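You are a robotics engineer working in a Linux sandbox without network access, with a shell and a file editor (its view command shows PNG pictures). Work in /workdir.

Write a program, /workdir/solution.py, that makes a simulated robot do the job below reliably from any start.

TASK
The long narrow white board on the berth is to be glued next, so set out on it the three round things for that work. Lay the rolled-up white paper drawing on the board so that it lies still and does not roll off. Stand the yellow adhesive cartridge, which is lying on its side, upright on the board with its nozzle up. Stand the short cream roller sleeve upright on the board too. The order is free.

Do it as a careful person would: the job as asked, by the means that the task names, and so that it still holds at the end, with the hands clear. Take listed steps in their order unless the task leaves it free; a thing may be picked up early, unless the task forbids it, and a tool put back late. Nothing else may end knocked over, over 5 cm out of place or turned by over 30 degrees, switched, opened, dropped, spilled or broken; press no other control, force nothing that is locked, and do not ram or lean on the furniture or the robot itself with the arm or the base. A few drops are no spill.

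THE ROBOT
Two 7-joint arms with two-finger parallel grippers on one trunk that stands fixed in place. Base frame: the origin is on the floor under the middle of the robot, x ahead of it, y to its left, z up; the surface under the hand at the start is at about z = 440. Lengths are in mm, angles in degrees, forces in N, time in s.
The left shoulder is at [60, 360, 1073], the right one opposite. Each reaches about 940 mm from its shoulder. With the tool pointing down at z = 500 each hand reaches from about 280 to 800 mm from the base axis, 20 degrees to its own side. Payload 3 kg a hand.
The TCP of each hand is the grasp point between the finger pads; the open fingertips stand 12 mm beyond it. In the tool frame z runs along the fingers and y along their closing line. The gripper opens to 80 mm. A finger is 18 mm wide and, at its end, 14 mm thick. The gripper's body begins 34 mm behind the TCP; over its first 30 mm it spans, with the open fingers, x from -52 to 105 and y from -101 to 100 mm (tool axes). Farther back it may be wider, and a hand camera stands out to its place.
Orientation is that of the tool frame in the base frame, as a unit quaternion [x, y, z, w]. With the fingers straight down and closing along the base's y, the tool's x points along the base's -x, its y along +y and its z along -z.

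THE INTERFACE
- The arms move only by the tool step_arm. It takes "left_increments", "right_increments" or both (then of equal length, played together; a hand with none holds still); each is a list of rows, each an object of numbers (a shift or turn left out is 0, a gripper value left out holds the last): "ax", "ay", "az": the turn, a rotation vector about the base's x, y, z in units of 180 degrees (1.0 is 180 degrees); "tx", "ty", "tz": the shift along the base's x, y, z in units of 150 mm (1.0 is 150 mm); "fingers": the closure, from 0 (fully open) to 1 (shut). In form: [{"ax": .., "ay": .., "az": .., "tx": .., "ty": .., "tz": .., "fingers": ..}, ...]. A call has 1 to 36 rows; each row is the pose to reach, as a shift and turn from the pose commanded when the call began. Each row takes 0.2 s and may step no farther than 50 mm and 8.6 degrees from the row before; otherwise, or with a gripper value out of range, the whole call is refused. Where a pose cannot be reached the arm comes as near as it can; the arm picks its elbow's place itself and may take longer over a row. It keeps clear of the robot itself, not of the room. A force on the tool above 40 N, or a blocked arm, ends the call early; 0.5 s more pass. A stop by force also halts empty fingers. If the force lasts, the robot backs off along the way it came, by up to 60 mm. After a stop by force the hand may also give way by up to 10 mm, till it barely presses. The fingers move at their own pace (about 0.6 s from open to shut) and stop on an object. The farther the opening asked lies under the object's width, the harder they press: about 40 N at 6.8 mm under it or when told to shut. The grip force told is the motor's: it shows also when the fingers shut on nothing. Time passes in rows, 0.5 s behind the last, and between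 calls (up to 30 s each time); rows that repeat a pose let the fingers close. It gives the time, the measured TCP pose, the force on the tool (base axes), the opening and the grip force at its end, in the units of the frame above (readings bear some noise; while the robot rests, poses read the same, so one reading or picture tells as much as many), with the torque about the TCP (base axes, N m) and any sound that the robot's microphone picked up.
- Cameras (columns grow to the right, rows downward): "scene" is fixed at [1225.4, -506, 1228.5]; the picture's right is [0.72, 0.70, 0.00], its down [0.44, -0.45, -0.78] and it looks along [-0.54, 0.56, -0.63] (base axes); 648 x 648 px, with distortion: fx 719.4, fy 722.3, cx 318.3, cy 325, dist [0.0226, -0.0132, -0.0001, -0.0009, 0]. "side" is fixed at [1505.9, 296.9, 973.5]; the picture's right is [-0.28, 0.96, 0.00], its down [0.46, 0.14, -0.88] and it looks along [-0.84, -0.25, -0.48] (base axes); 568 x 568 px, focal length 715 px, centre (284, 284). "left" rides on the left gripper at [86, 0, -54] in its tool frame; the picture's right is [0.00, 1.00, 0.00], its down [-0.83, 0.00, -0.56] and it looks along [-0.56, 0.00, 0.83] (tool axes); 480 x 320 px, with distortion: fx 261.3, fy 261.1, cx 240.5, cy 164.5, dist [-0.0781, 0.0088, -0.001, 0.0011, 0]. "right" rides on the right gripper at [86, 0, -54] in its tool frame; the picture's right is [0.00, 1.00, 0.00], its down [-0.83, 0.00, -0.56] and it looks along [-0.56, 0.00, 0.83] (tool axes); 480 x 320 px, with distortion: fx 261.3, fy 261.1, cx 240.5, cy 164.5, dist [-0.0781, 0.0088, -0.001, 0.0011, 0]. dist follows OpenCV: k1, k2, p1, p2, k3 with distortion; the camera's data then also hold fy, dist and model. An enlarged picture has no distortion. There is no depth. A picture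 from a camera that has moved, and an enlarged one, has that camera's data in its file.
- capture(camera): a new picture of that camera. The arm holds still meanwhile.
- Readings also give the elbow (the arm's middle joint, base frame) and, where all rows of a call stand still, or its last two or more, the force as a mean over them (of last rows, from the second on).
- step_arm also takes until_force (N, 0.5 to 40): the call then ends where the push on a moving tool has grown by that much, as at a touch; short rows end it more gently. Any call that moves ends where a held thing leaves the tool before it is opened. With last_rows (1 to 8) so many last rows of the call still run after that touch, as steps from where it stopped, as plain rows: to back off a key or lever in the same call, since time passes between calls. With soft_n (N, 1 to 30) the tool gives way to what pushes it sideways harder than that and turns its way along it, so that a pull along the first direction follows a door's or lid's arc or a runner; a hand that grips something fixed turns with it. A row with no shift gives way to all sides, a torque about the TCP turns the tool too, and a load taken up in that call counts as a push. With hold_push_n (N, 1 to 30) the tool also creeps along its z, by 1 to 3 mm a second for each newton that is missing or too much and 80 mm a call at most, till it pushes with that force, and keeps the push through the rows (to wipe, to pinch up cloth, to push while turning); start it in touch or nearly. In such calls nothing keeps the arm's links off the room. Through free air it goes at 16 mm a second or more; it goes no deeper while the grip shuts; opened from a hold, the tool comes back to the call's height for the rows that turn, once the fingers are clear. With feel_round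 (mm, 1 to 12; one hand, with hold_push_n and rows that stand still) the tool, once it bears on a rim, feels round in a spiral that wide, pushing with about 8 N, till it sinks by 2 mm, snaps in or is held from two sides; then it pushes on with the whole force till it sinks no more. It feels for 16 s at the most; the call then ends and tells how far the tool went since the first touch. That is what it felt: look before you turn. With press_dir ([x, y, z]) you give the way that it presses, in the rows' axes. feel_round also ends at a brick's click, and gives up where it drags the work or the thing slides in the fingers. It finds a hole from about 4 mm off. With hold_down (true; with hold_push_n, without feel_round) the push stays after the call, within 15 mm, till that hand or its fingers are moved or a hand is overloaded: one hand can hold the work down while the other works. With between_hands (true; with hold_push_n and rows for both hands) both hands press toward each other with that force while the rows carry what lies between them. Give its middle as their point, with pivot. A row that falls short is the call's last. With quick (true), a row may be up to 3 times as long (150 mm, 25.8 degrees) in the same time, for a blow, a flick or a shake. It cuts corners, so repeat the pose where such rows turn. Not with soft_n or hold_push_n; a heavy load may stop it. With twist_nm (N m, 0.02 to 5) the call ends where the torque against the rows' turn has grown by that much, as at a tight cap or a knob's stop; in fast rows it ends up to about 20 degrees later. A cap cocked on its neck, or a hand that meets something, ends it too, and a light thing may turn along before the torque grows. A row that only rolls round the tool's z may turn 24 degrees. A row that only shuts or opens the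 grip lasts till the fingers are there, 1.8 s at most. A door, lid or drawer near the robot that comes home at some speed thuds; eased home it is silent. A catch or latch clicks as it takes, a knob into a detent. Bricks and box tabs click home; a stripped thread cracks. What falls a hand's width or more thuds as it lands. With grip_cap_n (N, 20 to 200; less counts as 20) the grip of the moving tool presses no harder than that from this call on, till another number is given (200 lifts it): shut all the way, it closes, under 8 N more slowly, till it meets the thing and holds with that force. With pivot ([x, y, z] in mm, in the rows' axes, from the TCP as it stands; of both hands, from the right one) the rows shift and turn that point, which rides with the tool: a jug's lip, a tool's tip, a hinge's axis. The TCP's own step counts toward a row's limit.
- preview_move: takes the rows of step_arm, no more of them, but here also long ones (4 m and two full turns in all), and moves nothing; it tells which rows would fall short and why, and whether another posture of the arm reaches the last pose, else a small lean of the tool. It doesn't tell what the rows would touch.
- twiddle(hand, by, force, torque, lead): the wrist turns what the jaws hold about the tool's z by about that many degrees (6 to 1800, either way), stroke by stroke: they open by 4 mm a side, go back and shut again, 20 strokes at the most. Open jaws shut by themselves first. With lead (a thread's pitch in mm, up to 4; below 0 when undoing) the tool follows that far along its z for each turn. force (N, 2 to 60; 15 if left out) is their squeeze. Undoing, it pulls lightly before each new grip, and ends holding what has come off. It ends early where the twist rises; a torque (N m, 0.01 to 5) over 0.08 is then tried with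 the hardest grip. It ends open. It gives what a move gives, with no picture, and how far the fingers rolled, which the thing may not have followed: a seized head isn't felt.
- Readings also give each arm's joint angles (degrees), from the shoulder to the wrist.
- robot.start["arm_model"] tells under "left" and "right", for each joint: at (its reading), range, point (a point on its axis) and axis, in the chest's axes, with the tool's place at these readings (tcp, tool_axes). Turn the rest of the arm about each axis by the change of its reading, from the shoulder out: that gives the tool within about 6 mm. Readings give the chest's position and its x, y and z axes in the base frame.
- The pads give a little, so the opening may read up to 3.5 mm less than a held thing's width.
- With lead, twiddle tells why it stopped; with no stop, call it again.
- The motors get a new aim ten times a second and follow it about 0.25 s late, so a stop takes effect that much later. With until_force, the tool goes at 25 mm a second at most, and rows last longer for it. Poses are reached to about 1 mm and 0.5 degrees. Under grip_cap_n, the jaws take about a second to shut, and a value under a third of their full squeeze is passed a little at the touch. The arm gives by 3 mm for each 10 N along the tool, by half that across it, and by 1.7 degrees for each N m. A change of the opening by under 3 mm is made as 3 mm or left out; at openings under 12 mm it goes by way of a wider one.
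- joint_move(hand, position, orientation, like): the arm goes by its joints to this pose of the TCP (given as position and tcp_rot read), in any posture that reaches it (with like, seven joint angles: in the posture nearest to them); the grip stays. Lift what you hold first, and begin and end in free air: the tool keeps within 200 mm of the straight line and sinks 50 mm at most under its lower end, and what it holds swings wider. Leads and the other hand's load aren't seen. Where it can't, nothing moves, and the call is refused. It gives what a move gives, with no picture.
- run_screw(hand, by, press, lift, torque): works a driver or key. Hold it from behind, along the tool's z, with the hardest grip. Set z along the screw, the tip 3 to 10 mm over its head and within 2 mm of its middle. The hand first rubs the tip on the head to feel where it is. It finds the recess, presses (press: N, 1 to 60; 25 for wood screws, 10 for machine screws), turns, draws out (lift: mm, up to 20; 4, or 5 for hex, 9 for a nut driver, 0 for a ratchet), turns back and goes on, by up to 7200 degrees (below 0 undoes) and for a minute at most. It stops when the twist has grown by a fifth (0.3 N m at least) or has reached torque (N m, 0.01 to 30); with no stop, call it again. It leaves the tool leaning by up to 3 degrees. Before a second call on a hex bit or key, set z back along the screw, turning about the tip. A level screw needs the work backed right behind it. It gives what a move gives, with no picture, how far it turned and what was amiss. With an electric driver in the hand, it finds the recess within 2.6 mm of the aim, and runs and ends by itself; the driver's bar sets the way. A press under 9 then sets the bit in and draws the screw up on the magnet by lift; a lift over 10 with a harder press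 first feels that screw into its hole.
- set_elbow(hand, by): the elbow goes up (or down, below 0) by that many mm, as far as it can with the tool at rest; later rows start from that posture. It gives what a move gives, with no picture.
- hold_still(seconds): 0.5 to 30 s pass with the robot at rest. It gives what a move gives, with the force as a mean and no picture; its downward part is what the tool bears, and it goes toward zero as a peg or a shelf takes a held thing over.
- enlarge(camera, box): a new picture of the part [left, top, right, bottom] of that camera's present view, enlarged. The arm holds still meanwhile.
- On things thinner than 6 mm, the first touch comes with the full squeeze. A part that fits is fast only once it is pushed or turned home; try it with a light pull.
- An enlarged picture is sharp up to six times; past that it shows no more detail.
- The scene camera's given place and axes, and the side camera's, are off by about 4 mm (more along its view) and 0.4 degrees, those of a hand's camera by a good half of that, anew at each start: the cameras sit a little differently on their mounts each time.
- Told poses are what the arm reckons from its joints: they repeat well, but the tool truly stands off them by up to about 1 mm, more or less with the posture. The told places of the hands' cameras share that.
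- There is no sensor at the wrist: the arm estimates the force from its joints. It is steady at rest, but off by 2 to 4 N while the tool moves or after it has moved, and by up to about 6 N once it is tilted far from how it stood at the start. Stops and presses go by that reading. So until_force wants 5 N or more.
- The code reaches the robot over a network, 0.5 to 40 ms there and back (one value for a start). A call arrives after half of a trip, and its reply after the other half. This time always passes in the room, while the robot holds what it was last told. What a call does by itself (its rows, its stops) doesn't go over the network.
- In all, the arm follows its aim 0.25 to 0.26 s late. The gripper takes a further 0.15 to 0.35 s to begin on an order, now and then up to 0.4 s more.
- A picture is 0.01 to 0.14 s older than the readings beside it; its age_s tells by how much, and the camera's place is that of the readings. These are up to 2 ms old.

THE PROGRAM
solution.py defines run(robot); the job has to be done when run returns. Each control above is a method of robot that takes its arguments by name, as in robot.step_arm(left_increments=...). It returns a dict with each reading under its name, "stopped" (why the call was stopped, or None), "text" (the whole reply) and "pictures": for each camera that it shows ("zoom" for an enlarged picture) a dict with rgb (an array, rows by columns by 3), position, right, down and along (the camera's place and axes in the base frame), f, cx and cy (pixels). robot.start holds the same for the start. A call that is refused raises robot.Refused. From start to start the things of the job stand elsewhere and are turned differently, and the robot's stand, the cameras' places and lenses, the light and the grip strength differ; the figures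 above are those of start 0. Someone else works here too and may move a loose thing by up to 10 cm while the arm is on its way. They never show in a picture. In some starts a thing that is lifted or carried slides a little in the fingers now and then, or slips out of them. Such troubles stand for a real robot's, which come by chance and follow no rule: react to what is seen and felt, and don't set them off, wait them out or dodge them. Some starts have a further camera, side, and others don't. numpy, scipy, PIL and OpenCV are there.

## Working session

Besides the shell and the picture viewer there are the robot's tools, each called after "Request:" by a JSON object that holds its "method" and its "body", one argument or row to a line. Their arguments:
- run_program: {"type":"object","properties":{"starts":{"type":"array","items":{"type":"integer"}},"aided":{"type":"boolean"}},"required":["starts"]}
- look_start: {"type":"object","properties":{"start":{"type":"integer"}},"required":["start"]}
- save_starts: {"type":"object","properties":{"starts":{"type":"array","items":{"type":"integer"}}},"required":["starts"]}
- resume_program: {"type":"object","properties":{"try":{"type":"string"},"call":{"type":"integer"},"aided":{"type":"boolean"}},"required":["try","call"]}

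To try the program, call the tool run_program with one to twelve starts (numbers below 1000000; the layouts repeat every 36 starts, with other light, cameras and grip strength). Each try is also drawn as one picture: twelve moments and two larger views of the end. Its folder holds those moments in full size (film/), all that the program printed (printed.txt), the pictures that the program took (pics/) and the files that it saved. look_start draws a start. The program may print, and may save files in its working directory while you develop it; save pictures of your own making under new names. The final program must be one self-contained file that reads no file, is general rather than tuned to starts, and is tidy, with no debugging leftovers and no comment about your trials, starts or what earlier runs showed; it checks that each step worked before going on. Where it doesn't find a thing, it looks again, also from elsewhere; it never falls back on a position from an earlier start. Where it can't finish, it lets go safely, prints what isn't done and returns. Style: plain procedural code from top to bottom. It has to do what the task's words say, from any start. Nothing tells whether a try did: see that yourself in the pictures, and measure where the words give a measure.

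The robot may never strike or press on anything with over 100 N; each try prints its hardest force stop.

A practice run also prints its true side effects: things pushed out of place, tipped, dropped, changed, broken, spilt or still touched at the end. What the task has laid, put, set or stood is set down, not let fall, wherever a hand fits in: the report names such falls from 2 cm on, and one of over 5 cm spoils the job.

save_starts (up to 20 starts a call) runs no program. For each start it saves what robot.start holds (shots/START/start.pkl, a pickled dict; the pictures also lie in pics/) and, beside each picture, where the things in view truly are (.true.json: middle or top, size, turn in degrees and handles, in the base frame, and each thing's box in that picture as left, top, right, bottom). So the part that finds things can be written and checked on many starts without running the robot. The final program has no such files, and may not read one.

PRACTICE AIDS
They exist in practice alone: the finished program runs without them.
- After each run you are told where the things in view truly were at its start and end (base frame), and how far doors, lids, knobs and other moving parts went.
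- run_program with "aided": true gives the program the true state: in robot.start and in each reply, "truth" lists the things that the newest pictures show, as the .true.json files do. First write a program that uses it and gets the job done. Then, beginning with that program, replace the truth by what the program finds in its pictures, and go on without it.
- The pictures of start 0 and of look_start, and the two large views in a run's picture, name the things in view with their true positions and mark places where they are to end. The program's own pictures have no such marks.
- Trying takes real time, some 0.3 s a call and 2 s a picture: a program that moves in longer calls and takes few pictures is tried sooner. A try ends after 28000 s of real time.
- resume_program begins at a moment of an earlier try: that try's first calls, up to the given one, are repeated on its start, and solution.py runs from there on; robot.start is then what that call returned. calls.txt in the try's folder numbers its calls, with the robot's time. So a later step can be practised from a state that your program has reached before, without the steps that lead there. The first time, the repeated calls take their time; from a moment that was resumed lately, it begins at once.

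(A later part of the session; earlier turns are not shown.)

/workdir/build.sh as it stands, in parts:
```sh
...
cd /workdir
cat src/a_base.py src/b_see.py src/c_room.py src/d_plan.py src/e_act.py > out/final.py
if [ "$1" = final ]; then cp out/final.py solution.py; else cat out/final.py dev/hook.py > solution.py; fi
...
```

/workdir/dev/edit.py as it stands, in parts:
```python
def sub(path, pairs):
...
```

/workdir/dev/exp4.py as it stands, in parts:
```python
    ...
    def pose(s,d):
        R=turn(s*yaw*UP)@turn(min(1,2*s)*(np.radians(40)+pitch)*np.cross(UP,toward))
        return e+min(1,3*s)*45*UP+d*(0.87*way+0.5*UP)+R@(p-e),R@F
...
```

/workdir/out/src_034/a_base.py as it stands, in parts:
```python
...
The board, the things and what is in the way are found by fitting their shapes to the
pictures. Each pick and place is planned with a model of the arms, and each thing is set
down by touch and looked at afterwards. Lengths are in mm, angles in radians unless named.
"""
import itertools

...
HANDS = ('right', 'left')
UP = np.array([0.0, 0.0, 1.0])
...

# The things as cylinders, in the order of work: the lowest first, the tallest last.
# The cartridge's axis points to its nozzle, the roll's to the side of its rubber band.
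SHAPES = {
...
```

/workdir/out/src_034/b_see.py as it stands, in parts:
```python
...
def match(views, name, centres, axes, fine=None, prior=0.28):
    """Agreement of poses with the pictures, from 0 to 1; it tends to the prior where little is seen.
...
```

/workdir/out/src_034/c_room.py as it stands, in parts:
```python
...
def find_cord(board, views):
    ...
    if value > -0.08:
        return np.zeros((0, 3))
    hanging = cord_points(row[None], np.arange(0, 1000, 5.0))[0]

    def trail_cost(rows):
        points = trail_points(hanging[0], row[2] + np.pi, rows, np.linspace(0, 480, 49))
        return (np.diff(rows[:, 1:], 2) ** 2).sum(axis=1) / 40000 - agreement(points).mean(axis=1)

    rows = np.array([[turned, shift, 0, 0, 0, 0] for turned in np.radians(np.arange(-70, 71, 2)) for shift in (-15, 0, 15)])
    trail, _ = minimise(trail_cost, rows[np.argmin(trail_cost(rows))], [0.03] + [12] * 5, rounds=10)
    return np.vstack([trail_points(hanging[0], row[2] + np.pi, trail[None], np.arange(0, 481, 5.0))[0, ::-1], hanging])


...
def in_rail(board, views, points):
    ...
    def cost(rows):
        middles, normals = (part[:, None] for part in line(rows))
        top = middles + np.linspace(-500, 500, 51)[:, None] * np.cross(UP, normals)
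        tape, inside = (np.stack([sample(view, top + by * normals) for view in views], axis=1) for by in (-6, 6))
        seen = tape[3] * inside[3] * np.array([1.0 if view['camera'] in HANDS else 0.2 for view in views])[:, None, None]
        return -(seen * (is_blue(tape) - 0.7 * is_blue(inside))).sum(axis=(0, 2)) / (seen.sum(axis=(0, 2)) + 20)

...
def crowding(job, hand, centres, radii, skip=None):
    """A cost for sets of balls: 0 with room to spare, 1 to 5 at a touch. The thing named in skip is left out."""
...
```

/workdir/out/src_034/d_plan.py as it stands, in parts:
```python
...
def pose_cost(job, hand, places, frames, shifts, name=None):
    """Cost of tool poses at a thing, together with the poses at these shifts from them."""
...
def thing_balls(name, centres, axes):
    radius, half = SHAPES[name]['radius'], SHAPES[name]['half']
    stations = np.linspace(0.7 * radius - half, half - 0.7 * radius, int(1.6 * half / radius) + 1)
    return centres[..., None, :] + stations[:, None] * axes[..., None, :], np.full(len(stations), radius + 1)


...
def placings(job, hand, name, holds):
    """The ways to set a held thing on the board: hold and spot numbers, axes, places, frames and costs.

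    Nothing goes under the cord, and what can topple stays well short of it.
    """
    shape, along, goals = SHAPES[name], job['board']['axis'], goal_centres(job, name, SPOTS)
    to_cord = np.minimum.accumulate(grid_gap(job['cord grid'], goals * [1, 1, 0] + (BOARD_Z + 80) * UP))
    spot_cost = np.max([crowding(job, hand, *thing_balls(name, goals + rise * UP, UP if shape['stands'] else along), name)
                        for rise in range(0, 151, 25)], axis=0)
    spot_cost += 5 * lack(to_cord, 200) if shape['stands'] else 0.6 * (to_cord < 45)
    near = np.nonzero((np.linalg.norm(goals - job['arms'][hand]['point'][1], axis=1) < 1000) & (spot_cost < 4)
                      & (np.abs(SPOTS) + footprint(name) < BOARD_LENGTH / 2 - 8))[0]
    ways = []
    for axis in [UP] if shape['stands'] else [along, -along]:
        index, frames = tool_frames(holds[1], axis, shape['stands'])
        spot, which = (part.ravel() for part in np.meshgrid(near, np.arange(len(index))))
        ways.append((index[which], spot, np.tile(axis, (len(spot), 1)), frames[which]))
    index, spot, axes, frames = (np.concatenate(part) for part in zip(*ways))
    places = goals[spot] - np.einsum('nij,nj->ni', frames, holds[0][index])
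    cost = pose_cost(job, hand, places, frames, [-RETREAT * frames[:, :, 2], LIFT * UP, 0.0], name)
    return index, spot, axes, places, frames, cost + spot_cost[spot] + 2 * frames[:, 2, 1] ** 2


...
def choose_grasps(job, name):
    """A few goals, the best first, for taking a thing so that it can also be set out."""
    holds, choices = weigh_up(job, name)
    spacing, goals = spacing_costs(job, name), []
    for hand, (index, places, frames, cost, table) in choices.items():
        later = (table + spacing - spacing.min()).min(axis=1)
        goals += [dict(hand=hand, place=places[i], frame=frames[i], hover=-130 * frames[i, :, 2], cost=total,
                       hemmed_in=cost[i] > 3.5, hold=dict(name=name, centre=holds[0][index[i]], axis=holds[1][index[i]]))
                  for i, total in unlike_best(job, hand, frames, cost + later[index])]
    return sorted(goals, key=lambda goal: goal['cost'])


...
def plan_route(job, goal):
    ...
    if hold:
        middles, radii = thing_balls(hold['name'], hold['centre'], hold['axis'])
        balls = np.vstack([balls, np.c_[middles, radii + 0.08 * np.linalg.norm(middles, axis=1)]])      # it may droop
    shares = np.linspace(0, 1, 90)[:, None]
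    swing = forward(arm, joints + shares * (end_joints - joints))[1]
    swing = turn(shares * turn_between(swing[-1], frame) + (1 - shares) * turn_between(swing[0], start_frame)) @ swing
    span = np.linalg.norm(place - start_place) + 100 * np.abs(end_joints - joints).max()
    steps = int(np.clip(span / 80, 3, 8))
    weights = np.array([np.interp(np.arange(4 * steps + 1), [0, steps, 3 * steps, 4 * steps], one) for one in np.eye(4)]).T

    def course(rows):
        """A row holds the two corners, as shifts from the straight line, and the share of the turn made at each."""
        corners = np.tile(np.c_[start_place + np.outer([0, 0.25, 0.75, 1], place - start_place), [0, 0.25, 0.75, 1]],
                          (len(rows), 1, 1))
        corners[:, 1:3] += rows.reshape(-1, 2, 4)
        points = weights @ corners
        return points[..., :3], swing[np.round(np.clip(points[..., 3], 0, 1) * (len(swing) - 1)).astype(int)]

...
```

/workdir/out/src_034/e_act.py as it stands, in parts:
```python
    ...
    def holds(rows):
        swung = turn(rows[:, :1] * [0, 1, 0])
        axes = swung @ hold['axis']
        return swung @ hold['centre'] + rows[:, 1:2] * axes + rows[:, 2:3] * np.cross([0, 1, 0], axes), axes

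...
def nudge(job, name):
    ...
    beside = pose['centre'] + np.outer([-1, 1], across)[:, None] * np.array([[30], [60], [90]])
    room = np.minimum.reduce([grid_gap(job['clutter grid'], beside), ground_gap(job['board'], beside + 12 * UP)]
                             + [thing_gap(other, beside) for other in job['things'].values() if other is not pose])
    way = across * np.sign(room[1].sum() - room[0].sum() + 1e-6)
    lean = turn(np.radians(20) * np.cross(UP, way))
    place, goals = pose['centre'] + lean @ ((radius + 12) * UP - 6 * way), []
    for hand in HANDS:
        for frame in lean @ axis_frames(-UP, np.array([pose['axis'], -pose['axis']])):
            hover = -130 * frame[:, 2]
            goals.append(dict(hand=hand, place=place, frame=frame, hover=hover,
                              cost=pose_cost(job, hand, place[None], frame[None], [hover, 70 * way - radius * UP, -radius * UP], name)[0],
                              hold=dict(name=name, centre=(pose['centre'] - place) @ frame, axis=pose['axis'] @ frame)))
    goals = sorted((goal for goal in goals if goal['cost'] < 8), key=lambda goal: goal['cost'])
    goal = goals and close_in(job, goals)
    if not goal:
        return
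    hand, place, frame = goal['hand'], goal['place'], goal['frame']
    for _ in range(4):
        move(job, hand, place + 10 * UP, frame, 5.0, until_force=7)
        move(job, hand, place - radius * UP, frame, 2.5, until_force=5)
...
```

```bash
cd /workdir; cat src/b_see.py; awk 'length>120 {print FILENAME": "FNR": "length}' src/*.py
```

```text
# ---------------------------------------------------------------- pictures

def project(view, points):
    """Pixels of points; those behind or far beside the camera fall outside the picture."""
    axes = np.array([view['right'], view['down'], view['along']], np.float32)
    local = (points - view['position']).astype(np.float32) @ axes.T
    depth = np.maximum(local[..., 2], 1e-3)
    x, y = np.clip(local[..., 0] / depth, -9, 9), np.clip(local[..., 1] / depth, -9, 9)
    r = np.minimum(x * x + y * y, 2.0)
    k1, k2, p1, p2, k3 = (float(k) for k in view['dist'])
    gain = 1 + r * (k1 + r * (k2 + r * k3))
    return np.stack([view['f'] * (x * gain + 2 * p1 * x * y + p2 * (r + 2 * x * x)) + view['cx'],
                     view['fy'] * (y * gain + 2 * p2 * x * y + p1 * (r + 2 * y * y)) + view['cy']],
                    axis=-1).astype(np.float32)


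def cast(view, pixels, height):
    """Where the rays through pixels meet a level plane (very far off if they miss it)."""
    matrix = np.array([[view['f'], 0, view['cx']], [0, view['fy'], view['cy']], [0, 0, 1]])
    flat = cv2.undistortPoints(np.array(pixels, float).reshape(-1, 1, 2), matrix, view['dist'])[:, 0]
    rays = view['along'] + flat[:, :1] * view['right'] + flat[:, 1:] * view['down']
    return view['position'] + rays * ((height - view['position'][2]) / np.minimum(rays[:, 2:], -1e-3))


def sample(view, points, image=None):
    """Values of a picture's maps at points, with the channels first."""
    image = view['maps'] if image is None else image
    pixels = project(view, points).reshape(-1, 2)
    padded = np.vstack([pixels, np.zeros((-len(pixels) % 1024, 2), np.float32)]).reshape(-1, 1024, 2)
    values = cv2.remap(image, padded, None, cv2.INTER_LINEAR).reshape(padded.size // 2, -1)[:len(pixels)]
    return np.ascontiguousarray(values.T).reshape(-1, *points.shape[:-1])


def pixel_size(view, point):
    return max(dot(point - view['position'], view['along']), 40.0) / view['f']


def blank_balls(view, mask, centres, radii):
    for centre, radius, pixel in zip(centres, radii, project(view, centres)):
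        depth = dot(centre - view['position'], view['along'])
        if depth > radius and np.linalg.norm(centre - view['position']) < 2 * depth:
            cv2.circle(mask, (int(pixel[0]), int(pixel[1])), int(1.15 * radius * view['f'] / depth) + 2, 0, -1)


def robot_free(job, view):
    """1 where the picture is not covered by the robot."""
    free = np.ones(view['rgb'].shape[:2], np.uint8)
    for hand in HANDS:
        if hand != view['camera']:
            blank_balls(view, free, *whole_arm_balls(job, hand))
            continue
        place, frame = pose_of(job, hand)
        for side in (-1, 1):
            corners = np.array([(x, side * (opening_of(job, hand) / 2 + y), z) for x in (-11, 11) for y, z in
                                ((-2, 13), (17, 13), (-2, -12), (28, -22), (3, -36), (34, -36))])
            cv2.fillConvexPoly(free, cv2.convexHull(project(view, place + corners @ frame.T).astype(np.int32)), 0)
    return free


def make_view(job, camera, picture):
    """A picture with four maps: red over green, green over blue, lightness (all against the berth) and free."""
    view = {key: np.array(picture[key], float) for key in ('position', 'right', 'down', 'along')}
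    view.update(camera=camera, rgb=picture['rgb'], f=float(picture['f']), fy=float(picture.get('fy', picture['f'])),
                cx=float(picture['cx']), cy=float(picture['cy']), slack=6.0 if camera in HANDS else 12.0,
                dist=np.zeros(5) if picture.get('dist') is None else np.array(picture['dist'], float))
    view['position'] += job['camera shifts'].get(camera, 0.0)
    rgb = view['rgb'].astype(np.float32)
    soft = np.log(cv2.GaussianBlur(rgb, (0, 0), 0.9) + 6)
    light = np.log(cv2.GaussianBlur(rgb.mean(axis=2), (0, 0), 0.6) + 6)
    maps = np.dstack([soft[..., 0] - soft[..., 1], soft[..., 1] - soft[..., 2], light, robot_free(job, view)])
    plain = (np.abs(maps[..., :2]).max(axis=2) < 0.2) & (light > np.log(80)) & (maps[..., 3] > 0)
    maps[..., :2] *= 1 + 1.2 * ramp(np.exp(light) - 6, 185, 245)[..., None]        # bright colours come out paler
    burnt = ramp(rgb.min(axis=2), 240, 254)
    neutral = np.median(maps[plain & (burnt == 0)], axis=0) if (plain & (burnt == 0)).sum() > 500 else [0, 0, 5.1]
    maps[..., :2] -= (1 - burnt[..., None]) * neutral[:2]
    maps[..., 2] -= neutral[2]
    view['maps'] = maps.astype(np.float32)
    return view


def is_yellow(s):
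    return ramp(s[1], 0.3, 0.6) * ramp(s[1] - s[0], 0.1, 0.35)


def is_red(s):
    return ramp(s[0], 0.3, 0.55) * ramp(s[0] - s[1], -0.1, 0.15)


def is_cream(s):
    return ramp(s[1], 0.05, 0.13) * ramp(s[1] - s[0], 0.02, 0.08) * ramp(s[1], 0.45, 0.33) * ramp(s[2], -1.8, -1.3)


def is_white(s):
    return ramp(np.hypot(s[0] + 0.02, s[1] + 0.01), 0.13, 0.05) * ramp(s[2], -1.5, -0.9)


def is_blue(s):
    return ramp(s[0], -0.25, -0.45) * ramp(s[1], -0.1, -0.25) * ramp(s[2], -1.9, -1.4)


def is_brown(s):
    return ramp(s[0], 0.06, 0.15) * ramp(s[1], 0.01, 0.08) * ramp(s[0], 0.5, 0.35) * ramp(s[1], 0.45, 0.3)


def contrast(inner, outer):
    step = np.sqrt(((inner[0] + inner[1] - outer[0] - outer[1]) / 0.1) ** 2 + ((inner[2] - outer[2]) / 0.12) ** 2)
    return step ** 2 / (1 + step ** 2)


# ---------------------------------------------------------------- how well a shape fits the pictures

def across_edge(view, points, tangents, centres, reach):
    """Samples inside and outside a convex outline, at mixed distances so that the fit peaks smoothly."""
    out = unit(np.cross(tangents, points - view['position']))
    mixed = reach * np.sqrt(0.1 + 0.9 * (np.arange(points.shape[1]) * 0.382 % 1))
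    out *= (np.sign(dot(out, points - centres[:, None])) * mixed)[..., None]
    inner, outer = sample(view, points - out), sample(view, points + out)
    return inner, outer, inner[3] * outer[3]


def seen_barrels(view, centres, axes, radius):
    """Cylinders as a camera sees them. Angles round them count from the side that faces the camera.

    It gives the camera's height along them and distance from them, the angle at which its sight grazes them,
    and two functions: the outward direction at an angle, and the point of the skin at a height and an angle.
    """
    height = dot(view['position'] - centres, axes)[:, None]
    beside = view['position'] - centres - height * axes
    distance, facing = np.linalg.norm(beside, axis=1, keepdims=True), unit(beside)[:, None]
    sideways = np.cross(axes[:, None], facing)

    def radial(angle):
        return np.cos(angle)[..., None] * facing + np.sin(angle)[..., None] * sideways

    def skin(along, angle):
        along, angle = np.broadcast_arrays(along, angle)
        return centres[:, None] + along[..., None] * axes[:, None] + radius * radial(angle)

    return height, distance, np.arccos(np.minimum(radius / distance, 0.99)), radial, skin


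def held_match(view, centres, axes, reach):
    """Agreement of poses of the cartridge with a picture from close by, in which its rims mirror the room."""
    *_, graze, _, skin = seen_barrels(view, centres, axes, SHAPES['cartridge']['radius'] - 0.3)
    rims = skin(np.tile(np.linspace(-10, 100, 30), 2), graze * np.repeat([-1, 1], 30))
    inner, outer, seen = across_edge(view, rims, axes[:, None], centres, reach)
    step = sum(((inner[i] - outer[i]) / scale) ** 2 for i, scale in enumerate((0.15, 0.15, 0.3)))
    outline = step / (1 + step) * (1 - np.maximum(is_yellow(outer), is_red(outer)))
    steps, around = reach * np.tile([1.0, 2.0, 0.7, 1.5], 2), graze * np.linspace(-0.6, 0.6, 8)
    red, yellow = (sample(view, skin(SHAPES['cartridge']['band'][0] + way * steps, around)) for way in (1, -1))
    band = ramp(red[0] - red[1] - yellow[0] + yellow[1], 0.1, 0.5) * red[3] * yellow[3]
    return 0.6 * (outline * seen).sum(axis=1) / (seen.sum(axis=1) + 4) + 0.4 * band.mean(axis=1)


def cylinder_clues(view, name, centres, axes, reach):
    """For many poses of a thing: a list of (share, agreement from 0 to 1, seen from 0 to 1)."""
    shape, axis = SHAPES[name], axes[:, None]
    radius, low, high = shape['radius'] - 1.2, shape['barrel'][0] + 1.2, shape['barrel'][1] - 1.2    # blur slims it
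    height, distance, graze, radial, skin = seen_barrels(view, centres, axes, radius)

    def flanks(stations):
        angles = graze * np.repeat([-1, 1], len(stations))
        return across_edge(view, skin(np.tile(stations, 2), angles), axis, centres, reach)

    stations = np.linspace(low + 6, high - 6, 16)
    sides = flanks(stations)
    fan, ends_at = np.tile(np.linspace(-0.75, 0.75, 8), 2), np.repeat([low, high], 8)
    faces_us = (height - ends_at) * np.sign(ends_at) > 0
    angles = np.where(faces_us, np.pi + fan * (np.pi - graze), fan * graze)
    ends = across_edge(view, skin(ends_at, angles), radial(angles + np.pi / 2), centres, reach)
    body = sample(view, skin(np.repeat(stations[::3], 3), graze * np.tile([-0.5, 0.0, 0.5], 6)))
    around = graze * np.array([-0.55, -0.2, 0.2, 0.55])

    if name == 'sleeve':
        end = centres[:, None] + np.sign(height)[..., None] * high * axis
        bore = sample(view, end + np.linspace(-0.6, 0.6, 7)[:, None] * radius * radial(np.pi / 2))
        shows = ramp((np.abs(height) - high) / distance, 0.2, 0.5)
        hole = ramp(bore[2].max(axis=1) - bore[2][:, 1:-1].min(axis=1), 0.15, 0.6)[:, None]
        clues = [(share, ramp(is_cream(inner) - is_cream(outer), 0.0, 0.7), seen)
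                 for share, (inner, outer, seen) in ((0.4, sides), (0.3, ends))]
        return clues + [(0.15, is_cream(body), body[3]), (0.15, hole, shows * bore[3].min(axis=1, keepdims=True))]
    if name == 'cartridge':
        def side_on(along):                      # the glossy barrel pales where it is seen along its length
            return ramp(np.arctan2(distance, np.abs(height - along)), 0.45, 0.8)

        clues = [(share, np.maximum(is_yellow(inner), is_red(inner)) * (1 - is_yellow(outer)), seen * shows)
                 for share, (inner, outer, seen), shows in ((0.45, sides, side_on(np.tile(stations, 2))),
                                                            (0.1, ends, side_on(ends_at)),
                                                            (0.9, ends, faces_us * (1 - side_on(ends_at))))]
        clues.append((0.2, np.maximum(is_yellow(body), is_red(body)), body[3] * side_on(np.repeat(stations[::3], 3))))
        for share, edge, way in ((0.2, shape['band'][0], 1), (0.05, shape['band'][1], -1)):
            steps = way * min(reach, 9) * np.array([0.5, 1.0, 0.35, 0.75])
            red, yellow = sample(view, skin(edge + steps, around)), sample(view, skin(edge - steps, around))
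            clues.append((share, is_red(red) * is_yellow(yellow), red[3] * yellow[3] * side_on(edge)))
        return clues
    beyond = flanks(np.array([low - 32, low - 24, low - 16, high + 16, high + 24, high + 32]))
    clues = [(0.45, is_white(sides[0]) * contrast(*sides[:2]), sides[2]), (0.1, contrast(*ends[:2]), ends[2]),
             (0.1, 1 - contrast(*beyond[:2]), beyond[2]), (0.08, is_white(body), body[3])]
    shifts = np.r_[-reach - 6, reach + 6, np.arange(-(reach // 4), reach // 4 + 1) * 3]
    band = np.stack([sample(view, skin(shape['band'] + shift, around)) for shift in shifts], axis=1)
    warmth = band[0] + band[1]
    stripe = ramp(warmth[2:].max(axis=0) - warmth[:2].max(axis=0), 0.03, 0.22)
    return clues + [(0.27, stripe * is_white(band[:, 0]) * is_white(band[:, 1]), band[3].min(axis=0))]


def board_clues(view, centres, axes, reach):
    """The same for poses of the board: a white top with edges all round and brown sawn sides."""
    along, across = axes[:, None], np.cross(UP, axes)[:, None]
    clues = []
    for share, tangent, normal, length, width, count in ((0.33, along, across, BOARD_LENGTH, BOARD_WIDTH, 20),
                                                         (0.07, across, along, BOARD_WIDTH, BOARD_LENGTH, 4)):
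        stations = ((np.arange(count) + 0.5) / count - 0.5)[:, None] * length
        for out in (normal, -normal):
            edge = centres[:, None] + stations * tangent + out * width / 2
            inner, outer, seen = across_edge(view, edge, tangent, centres, reach)
            shows = ramp(dot(unit(view['position'] - edge), out), 0.05, 0.2)
            side = sample(view, edge - UP * BOARD_THICKNESS / 2)
            agreement = contrast(inner, outer) * (1 - shows * (1 - 0.5 * is_brown(side) - 0.5 * is_brown(outer)))
            clues.append((share, is_white(inner) * agreement, seen))
    top = sample(view, centres[:, None] + np.linspace(-0.45, 0.45, 15)[:, None] * BOARD_LENGTH * along)
    return clues + [(0.2, is_white(top) * ramp(top[2], -1.3, -0.3), top[3])]


def match(views, name, centres, axes, fine=None, prior=0.28):
    """Agreement of poses with the pictures, from 0 to 1; it tends to the prior where little is seen.

    Edges may be off by each camera's slack, or by about as many mm as fine says.
    """
    total, weight = np.zeros((2, len(centres)))
    for view in views:
        size = pixel_size(view, centres.mean(axis=0))
        reach = max(2.5 * size, fine) if fine else view['slack']
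        clues = (board_clues(view, centres, axes, reach) if name == 'board'
                 else cylinder_clues(view, name, centres, axes, reach))
        trust = 1.0 if view['camera'] in HANDS else 0.6
        for share, agreement, seen in clues:
            total += trust * share * (agreement * seen).mean(axis=1)
            weight += trust * share * seen.mean(axis=1)
    return (total + 0.18 * prior) / (weight + 0.18)


# ---------------------------------------------------------------- finding the board and the things

SURE = 0.56                                      # a match above this is taken as a sighting


def in_workspace(points):
    return (points[:, 0] > 0) & (np.hypot(points[:, 0], points[:, 1]) < 1150)


def on_board(board, points):
    """Points along and across the board, from its middle."""
    offset = points - board['centre']
    return dot(offset, board['axis']), dot(offset, np.cross(UP, board['axis']))


def support_height(board, points):
    along, across = on_board(board, points)
    return np.where((np.abs(along) < BOARD_LENGTH / 2) & (np.abs(across) < BOARD_WIDTH / 2), BOARD_Z, BERTH_Z)


def poses_from(job, name, standing, rows):
    """Poses at rest for rows of x, y, yaw and pitch; the board's axis points away from the robot."""
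    centres = np.c_[rows[:, :2], np.full(len(rows), BOARD_Z)]
    if name == 'board':
        axes = direction(rows[:, 2])
        return centres, axes * np.where(dot(axes, centres) < 0, -1, 1)[:, None]
    shape = SHAPES[name]
    if standing:
        centres[:, 2] = support_height(job['board'], centres) + shape['half']
        return centres, np.tile(UP, (len(rows), 1))
    axes = direction(rows[:, 2], rows[:, 3])
    offsets = np.linspace(*shape['barrel'], 15)[:, None] * axes[:, None]
    ground = support_height(job['board'], centres[:, None] + offsets)
    centres[:, 2] = (ground - offsets[..., 2]).max(axis=1) + shape['radius'] * np.cos(rows[:, 3])
    return centres, axes


def resting_pose(job, name, standing, row):
    centres, axes = poses_from(job, name, standing, row[None])
    return dict(name=name, standing=standing, row=row, centre=centres[0], axis=axes[0], lost=False)


def end_for_end(row):
    return row * [1, 1, 1, -1] + [0, 0, np.pi, 0]


def refine(job, views, name, standing, row, fine=None):
    """The best pose at rest near a guess."""
    def cost(rows):
        slant = 0.25 * np.abs(rows[:, 3]) if name == 'roll' else 0.6 * np.abs(rows[:, 3])
        return slant - match(views, name, *poses_from(job, name, standing, rows), fine)

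    spread = np.array([12, 12, 0.02, 0] if name == 'board' else [8, 8, 0, 0] if standing else [8, 8, 0.1, 0.06])
    row, _ = minimise(cost, row, spread * (0.35 if fine else 1.0), rounds=8 if fine else 6, count=100)
    pose = resting_pose(job, name, standing, row)
    return dict(pose, match=match(views, name, pose['centre'][None], pose['axis'][None])[0])


def board_guesses(view):
    """Rows for the board beside each long border between white and brown."""
    maps = np.moveaxis(view['maps'], 2, 0)
    brown = (is_brown(maps) > 0.5).astype(np.uint8)
    border = (cv2.dilate(brown, np.ones((3, 3))) > brown) & (maps[3] > 0) & (maps[2] > -0.8)
    lines = cv2.HoughLinesP(border.astype(np.uint8), 1, np.pi / 360, 35, minLineLength=60, maxLineGap=12)
    rows = []
    for line in [] if lines is None else lines[:40]:
        ends = cast(view, line.reshape(2, 2), BOARD_Z)
        if in_workspace(ends).any():
            axis = unit(ends[1] - ends[0])
            away = np.cross(UP, axis) * np.sign(dot(np.cross(UP, axis), ends[0] - view['position']))
            rows += [np.r_[(ends.mean(axis=0) + away * BOARD_WIDTH / 2 + axis * slide)[:2],
                           np.arctan2(axis[1], axis[0]), 0.0] for slide in range(-300, 301, 100)]
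    return [(False, row) for row in rows if in_workspace(row[None])[0]]


def thing_guesses(view, name):
    """Rows for a thing, lying and standing, at each patch of its colour (the roll: of its rubber band)."""
    maps, shape = np.moveaxis(view['maps'], 2, 0), SHAPES[name]
    middle = cast(view, [view['cx'], view['cy']], BERTH_Z)[0]
    size = min(pixel_size(view, middle), 2.5)
    if name == 'roll':
        warmth, box = maps[0] + maps[1], np.ones((int(14 / size) | 1,) * 2)
        around = cv2.morphologyEx(warmth, cv2.MORPH_OPEN, box)
        mask = (warmth - around > 0.1) & (np.abs(around + 0.04) < 0.1) & (maps[2] > -1.4) & (maps[0] > 0.04)
        limits = (25, 700)
    else:
        colour = is_yellow(maps) if name == 'cartridge' else is_cream(maps)
        mask = cv2.morphologyEx((colour > 0.5).astype(np.uint8), cv2.MORPH_OPEN, np.ones((int(8 / size) | 1,) * 2)) > 0
        limits = (600, 40000) if name == 'cartridge' else (200, 12000)
    _, _, stats, middles = cv2.connectedComponentsWithStats((mask & (maps[3] > 0)).astype(np.uint8))
    guesses = []
    for index in 1 + np.argsort(-stats[1:, 4])[:40]:
        for ground in (BERTH_Z, BOARD_Z):
            spot = cast(view, middles[index], ground + shape['radius'] * (1.7 if name == 'roll' else 1.0))
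            if not (in_workspace(spot)[0] and limits[0] < stats[index, 4] * pixel_size(view, spot[0]) ** 2 < limits[1]):
                continue
            slides = dict(roll=[-22], sleeve=[0], cartridge=[-20, 25, 65])[name]
            guesses += [(False, np.r_[(spot[0] + slide * direction(yaw))[:2], yaw, 0.0])
                        for yaw in np.radians(np.arange(0, 360, 10)) for slide in slides]
            if shape['stands']:
                guesses += [(True, np.r_[cast(view, middles[index], ground + share * shape['half'])[0, :2], 0.0, 0.0])
                            for share in (0.5, 0.75, 1.0, 1.25, 1.5)]
    return guesses


def slide_board(views, board):
    """The board's row, slid along itself until sharp cross edges lie at its ends and none between them."""
    step, half = 4.0, int(BOARD_LENGTH / 8)
    stations = np.arange(-2 * half, 2 * half + 1) * step
    lanes = np.linspace(-0.35, 0.35, 5)[:, None, None] * BOARD_WIDTH * np.cross(UP, board['axis'])
    points = board['centre'] + stations[:, None] * board['axis'] + lanes
    value = np.zeros(2 * half + 1)
    for view in views:
        ahead, behind = sample(view, points + step * board['axis']), sample(view, points - step * board['axis'])
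        edge = np.sort(contrast(ahead, behind) * ahead[3] * behind[3], axis=0)[1] ** 2
        ends = ndimage.gaussian_filter1d(ndimage.maximum_filter1d(edge, 3), view['slack'] / 8)
        inside = np.convolve(edge, np.ones(2 * half - 9), 'same')[half:-half]
        value += ends[:2 * half + 1] + ends[2 * half:] - 0.2 * inside
    return board['row'] + np.r_[stations[half + np.argmax(value)] * board['axis'][:2], 0, 0]


def search(job, views, name):
    """The likely poses of the board or of a thing anywhere in these pictures."""
    guesses = [guess for view in views
               for guess in (board_guesses(view) if name == 'board' else thing_guesses(view, name))]
    found = []
    for standing in (False, True):
        rows = np.array([row for stands, row in guesses if stands == standing]).reshape(-1, 4)
        if len(rows):
            values = match(views, name, *poses_from(job, name, standing, rows))
            for _ in range(2 if standing else 4):
                best = rows[np.argmax(values)]
                if values.max() > 0.2:
                    pose = refine(job, views, name, standing, best)
                    found.append(refine(job, views, name, False, slide_board(views, pose), 3.0)
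                                 if name == 'board' else pose)
                alike = (np.linalg.norm(rows[:, :2] - best[:2], axis=1) < 30) & (np.cos(rows[:, 2] - best[2]) > 0.9)
                values[alike] = -1
    return found


def camera_shift(job, view):
    """By how much a fixed camera must sit aside, for its picture to agree with what is known."""
    across = np.array([view['right'], view['down']])

    def cost(rows):
        values = [match([view], pose['name'], pose['centre'] - rows @ across, np.tile(pose['axis'], (len(rows), 1)), 5.0)
                  for pose in [job['board'], *job['things'].values()]]
        return 0.004 * np.linalg.norm(rows, axis=1) - sum(values)

    return minimise(cost, [0, 0], [12, 12], rounds=6)[0] @ across


src/b_see.py: 388: 121
src/c_room.py: 66: 124
src/c_room.py: 99: 121
src/d_plan.py: 131: 122
src/d_plan.py: 209: 121
src/d_plan.py: 244: 123
src/e_act.py: 333: 138
```

```bash
cd /workdir; cat > /tmp/e.py <<'E'
import sys; sys.path.insert(0,'dev')
from edit import sub
sub('src/a_base.py',[
("""# The things as cylinders, in the order of work: the lowest first, the tallest last.
""","""# The things as cylinders, in the usual order of work: the lowest first, the tallest last.
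"""),
("""pictures. Each pick and place is planned with a model of the arms, and each thing is set
down by touch and looked at afterwards. Lengths are in mm, angles in radians unless named.
""","""pictures. Each pick and place is planned with a model of the arms, and each thing is set
down by touch and looked at afterwards. If the work light's cord is caught in the roll, it is
stripped off and pushed back to its place. Lengths are in mm, angles in radians unless named.
"""),
])
sub('src/b_see.py',[
("""        values = [match([view], pose['name'], pose['centre'] - rows @ across, np.tile(pose['axis'], (len(rows), 1)), 5.0)
""","""        shifts = rows @ across
        values = [match([view], pose['name'], pose['centre'] - shifts, np.tile(pose['axis'], (len(rows), 1)), 5.0)
"""),
])
sub('src/c_room.py',[
("""    rows = np.array([[turned, shift, 0, 0, 0, 0] for turned in np.radians(np.arange(-70, 71, 2)) for shift in (-15, 0, 15)])
""","""    rows = np.array([[turned, shift, 0, 0, 0, 0]
                     for turned in np.radians(np.arange(-70, 71, 2)) for shift in (-15, 0, 15)])
"""),
("""        seen = tape[3] * inside[3] * np.array([1.0 if view['camera'] in HANDS else 0.2 for view in views])[:, None, None]
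""","""        trust = np.array([1.0 if view['camera'] in HANDS else 0.2 for view in views])
        seen = tape[3] * inside[3] * trust[:, None, None]
"""),
])
sub('src/d_plan.py',[
("""    spot_cost = np.max([crowding(job, hand, *thing_balls(name, goals + rise * UP, UP if shape['stands'] else along), name)
                        for rise in range(0, 151, 25)], axis=0)
""","""    lies = [UP] if shape['stands'] else [along, -along]
    spot_cost = np.max([crowding(job, hand, *thing_balls(name, goals + rise * UP, lies[0]), name)
                        for rise in range(0, 151, 25)], axis=0)
"""),
("""    for axis in [UP] if shape['stands'] else [along, -along]:
""","""    for axis in lies:
"""),
("""                       hemmed_in=cost[i] > 3.5, hold=dict(name=name, centre=holds[0][index[i]], axis=holds[1][index[i]]))
""","""                       hold=dict(name=name, centre=holds[0][index[i]], axis=holds[1][index[i]]),
                       hemmed_in=cost[i] > 3.5)
"""),
("""    weights = np.array([np.interp(np.arange(4 * steps + 1), [0, steps, 3 * steps, 4 * steps], one) for one in np.eye(4)]).T
""","""    weights = np.array([np.interp(np.arange(4 * steps + 1) / steps, [0, 1, 3, 4], one) for one in np.eye(4)]).T
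"""),
])
sub('src/e_act.py',[
("""            hover = -130 * frame[:, 2]
            goals.append(dict(hand=hand, place=place, frame=frame, hover=hover,
                              cost=pose_cost(job, hand, place[None], frame[None], [hover, 70 * way - radius * UP, -radius * UP], name)[0],
""","""            shifts = [-130 * frame[:, 2], 70 * way - radius * UP, -radius * UP]
            goals.append(dict(hand=hand, place=place, frame=frame, hover=shifts[0],
                              cost=pose_cost(job, hand, place[None], frame[None], shifts, name)[0],
"""),
])
E
python3 /tmp/e.py; ./build.sh; awk 'length>120 {print FILENAME": "FNR": "length}' src/*.py; python3 -m pyflakes out/final.py 2>/dev/null; timeout 500 dev/mockall.sh q 121 117 180
```

```text
1533 out/final.py
117 YYY | R r7.8 r0.2 NUDGE r0.3 | R r2.8 r0.4 @-206 0.8 r0.4 r0.3 | S r1.4 r0.3 @-316 1.3 r0.5 | C r1.2 r0.2 @-386 0.7 r0.6 r0.3 || cord23c+ thin15s+ rail-0r-[345, -298, 458] sock14r+ mg7 sh0 rows450 32s
121 YYY | R l2.7 r0.2 @114 0.9 r0.7 r0.4 | S l0.8 r0.3 @-206 0.4 r0.4 r0.3 | C l0.7 r0.3 @-276 0.5 r0.3 r0.3 || cord19r- rail1r-[467, 27, 458] mg10 sh0 rows355 39s
180 YYY | S r1.1 r0.1 @-316 1.1 r0.5 | C l1.7 r0.3 r0.4 @-386 0.7 r0.4 | R r4.2 r0.4 r0.2 shedTruez[0.2, 0.6, -0.7] @-216 3.6 r0.5 r0.5 || cord21r+ thin15r+ mg6 sh0 rows351 27s
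```

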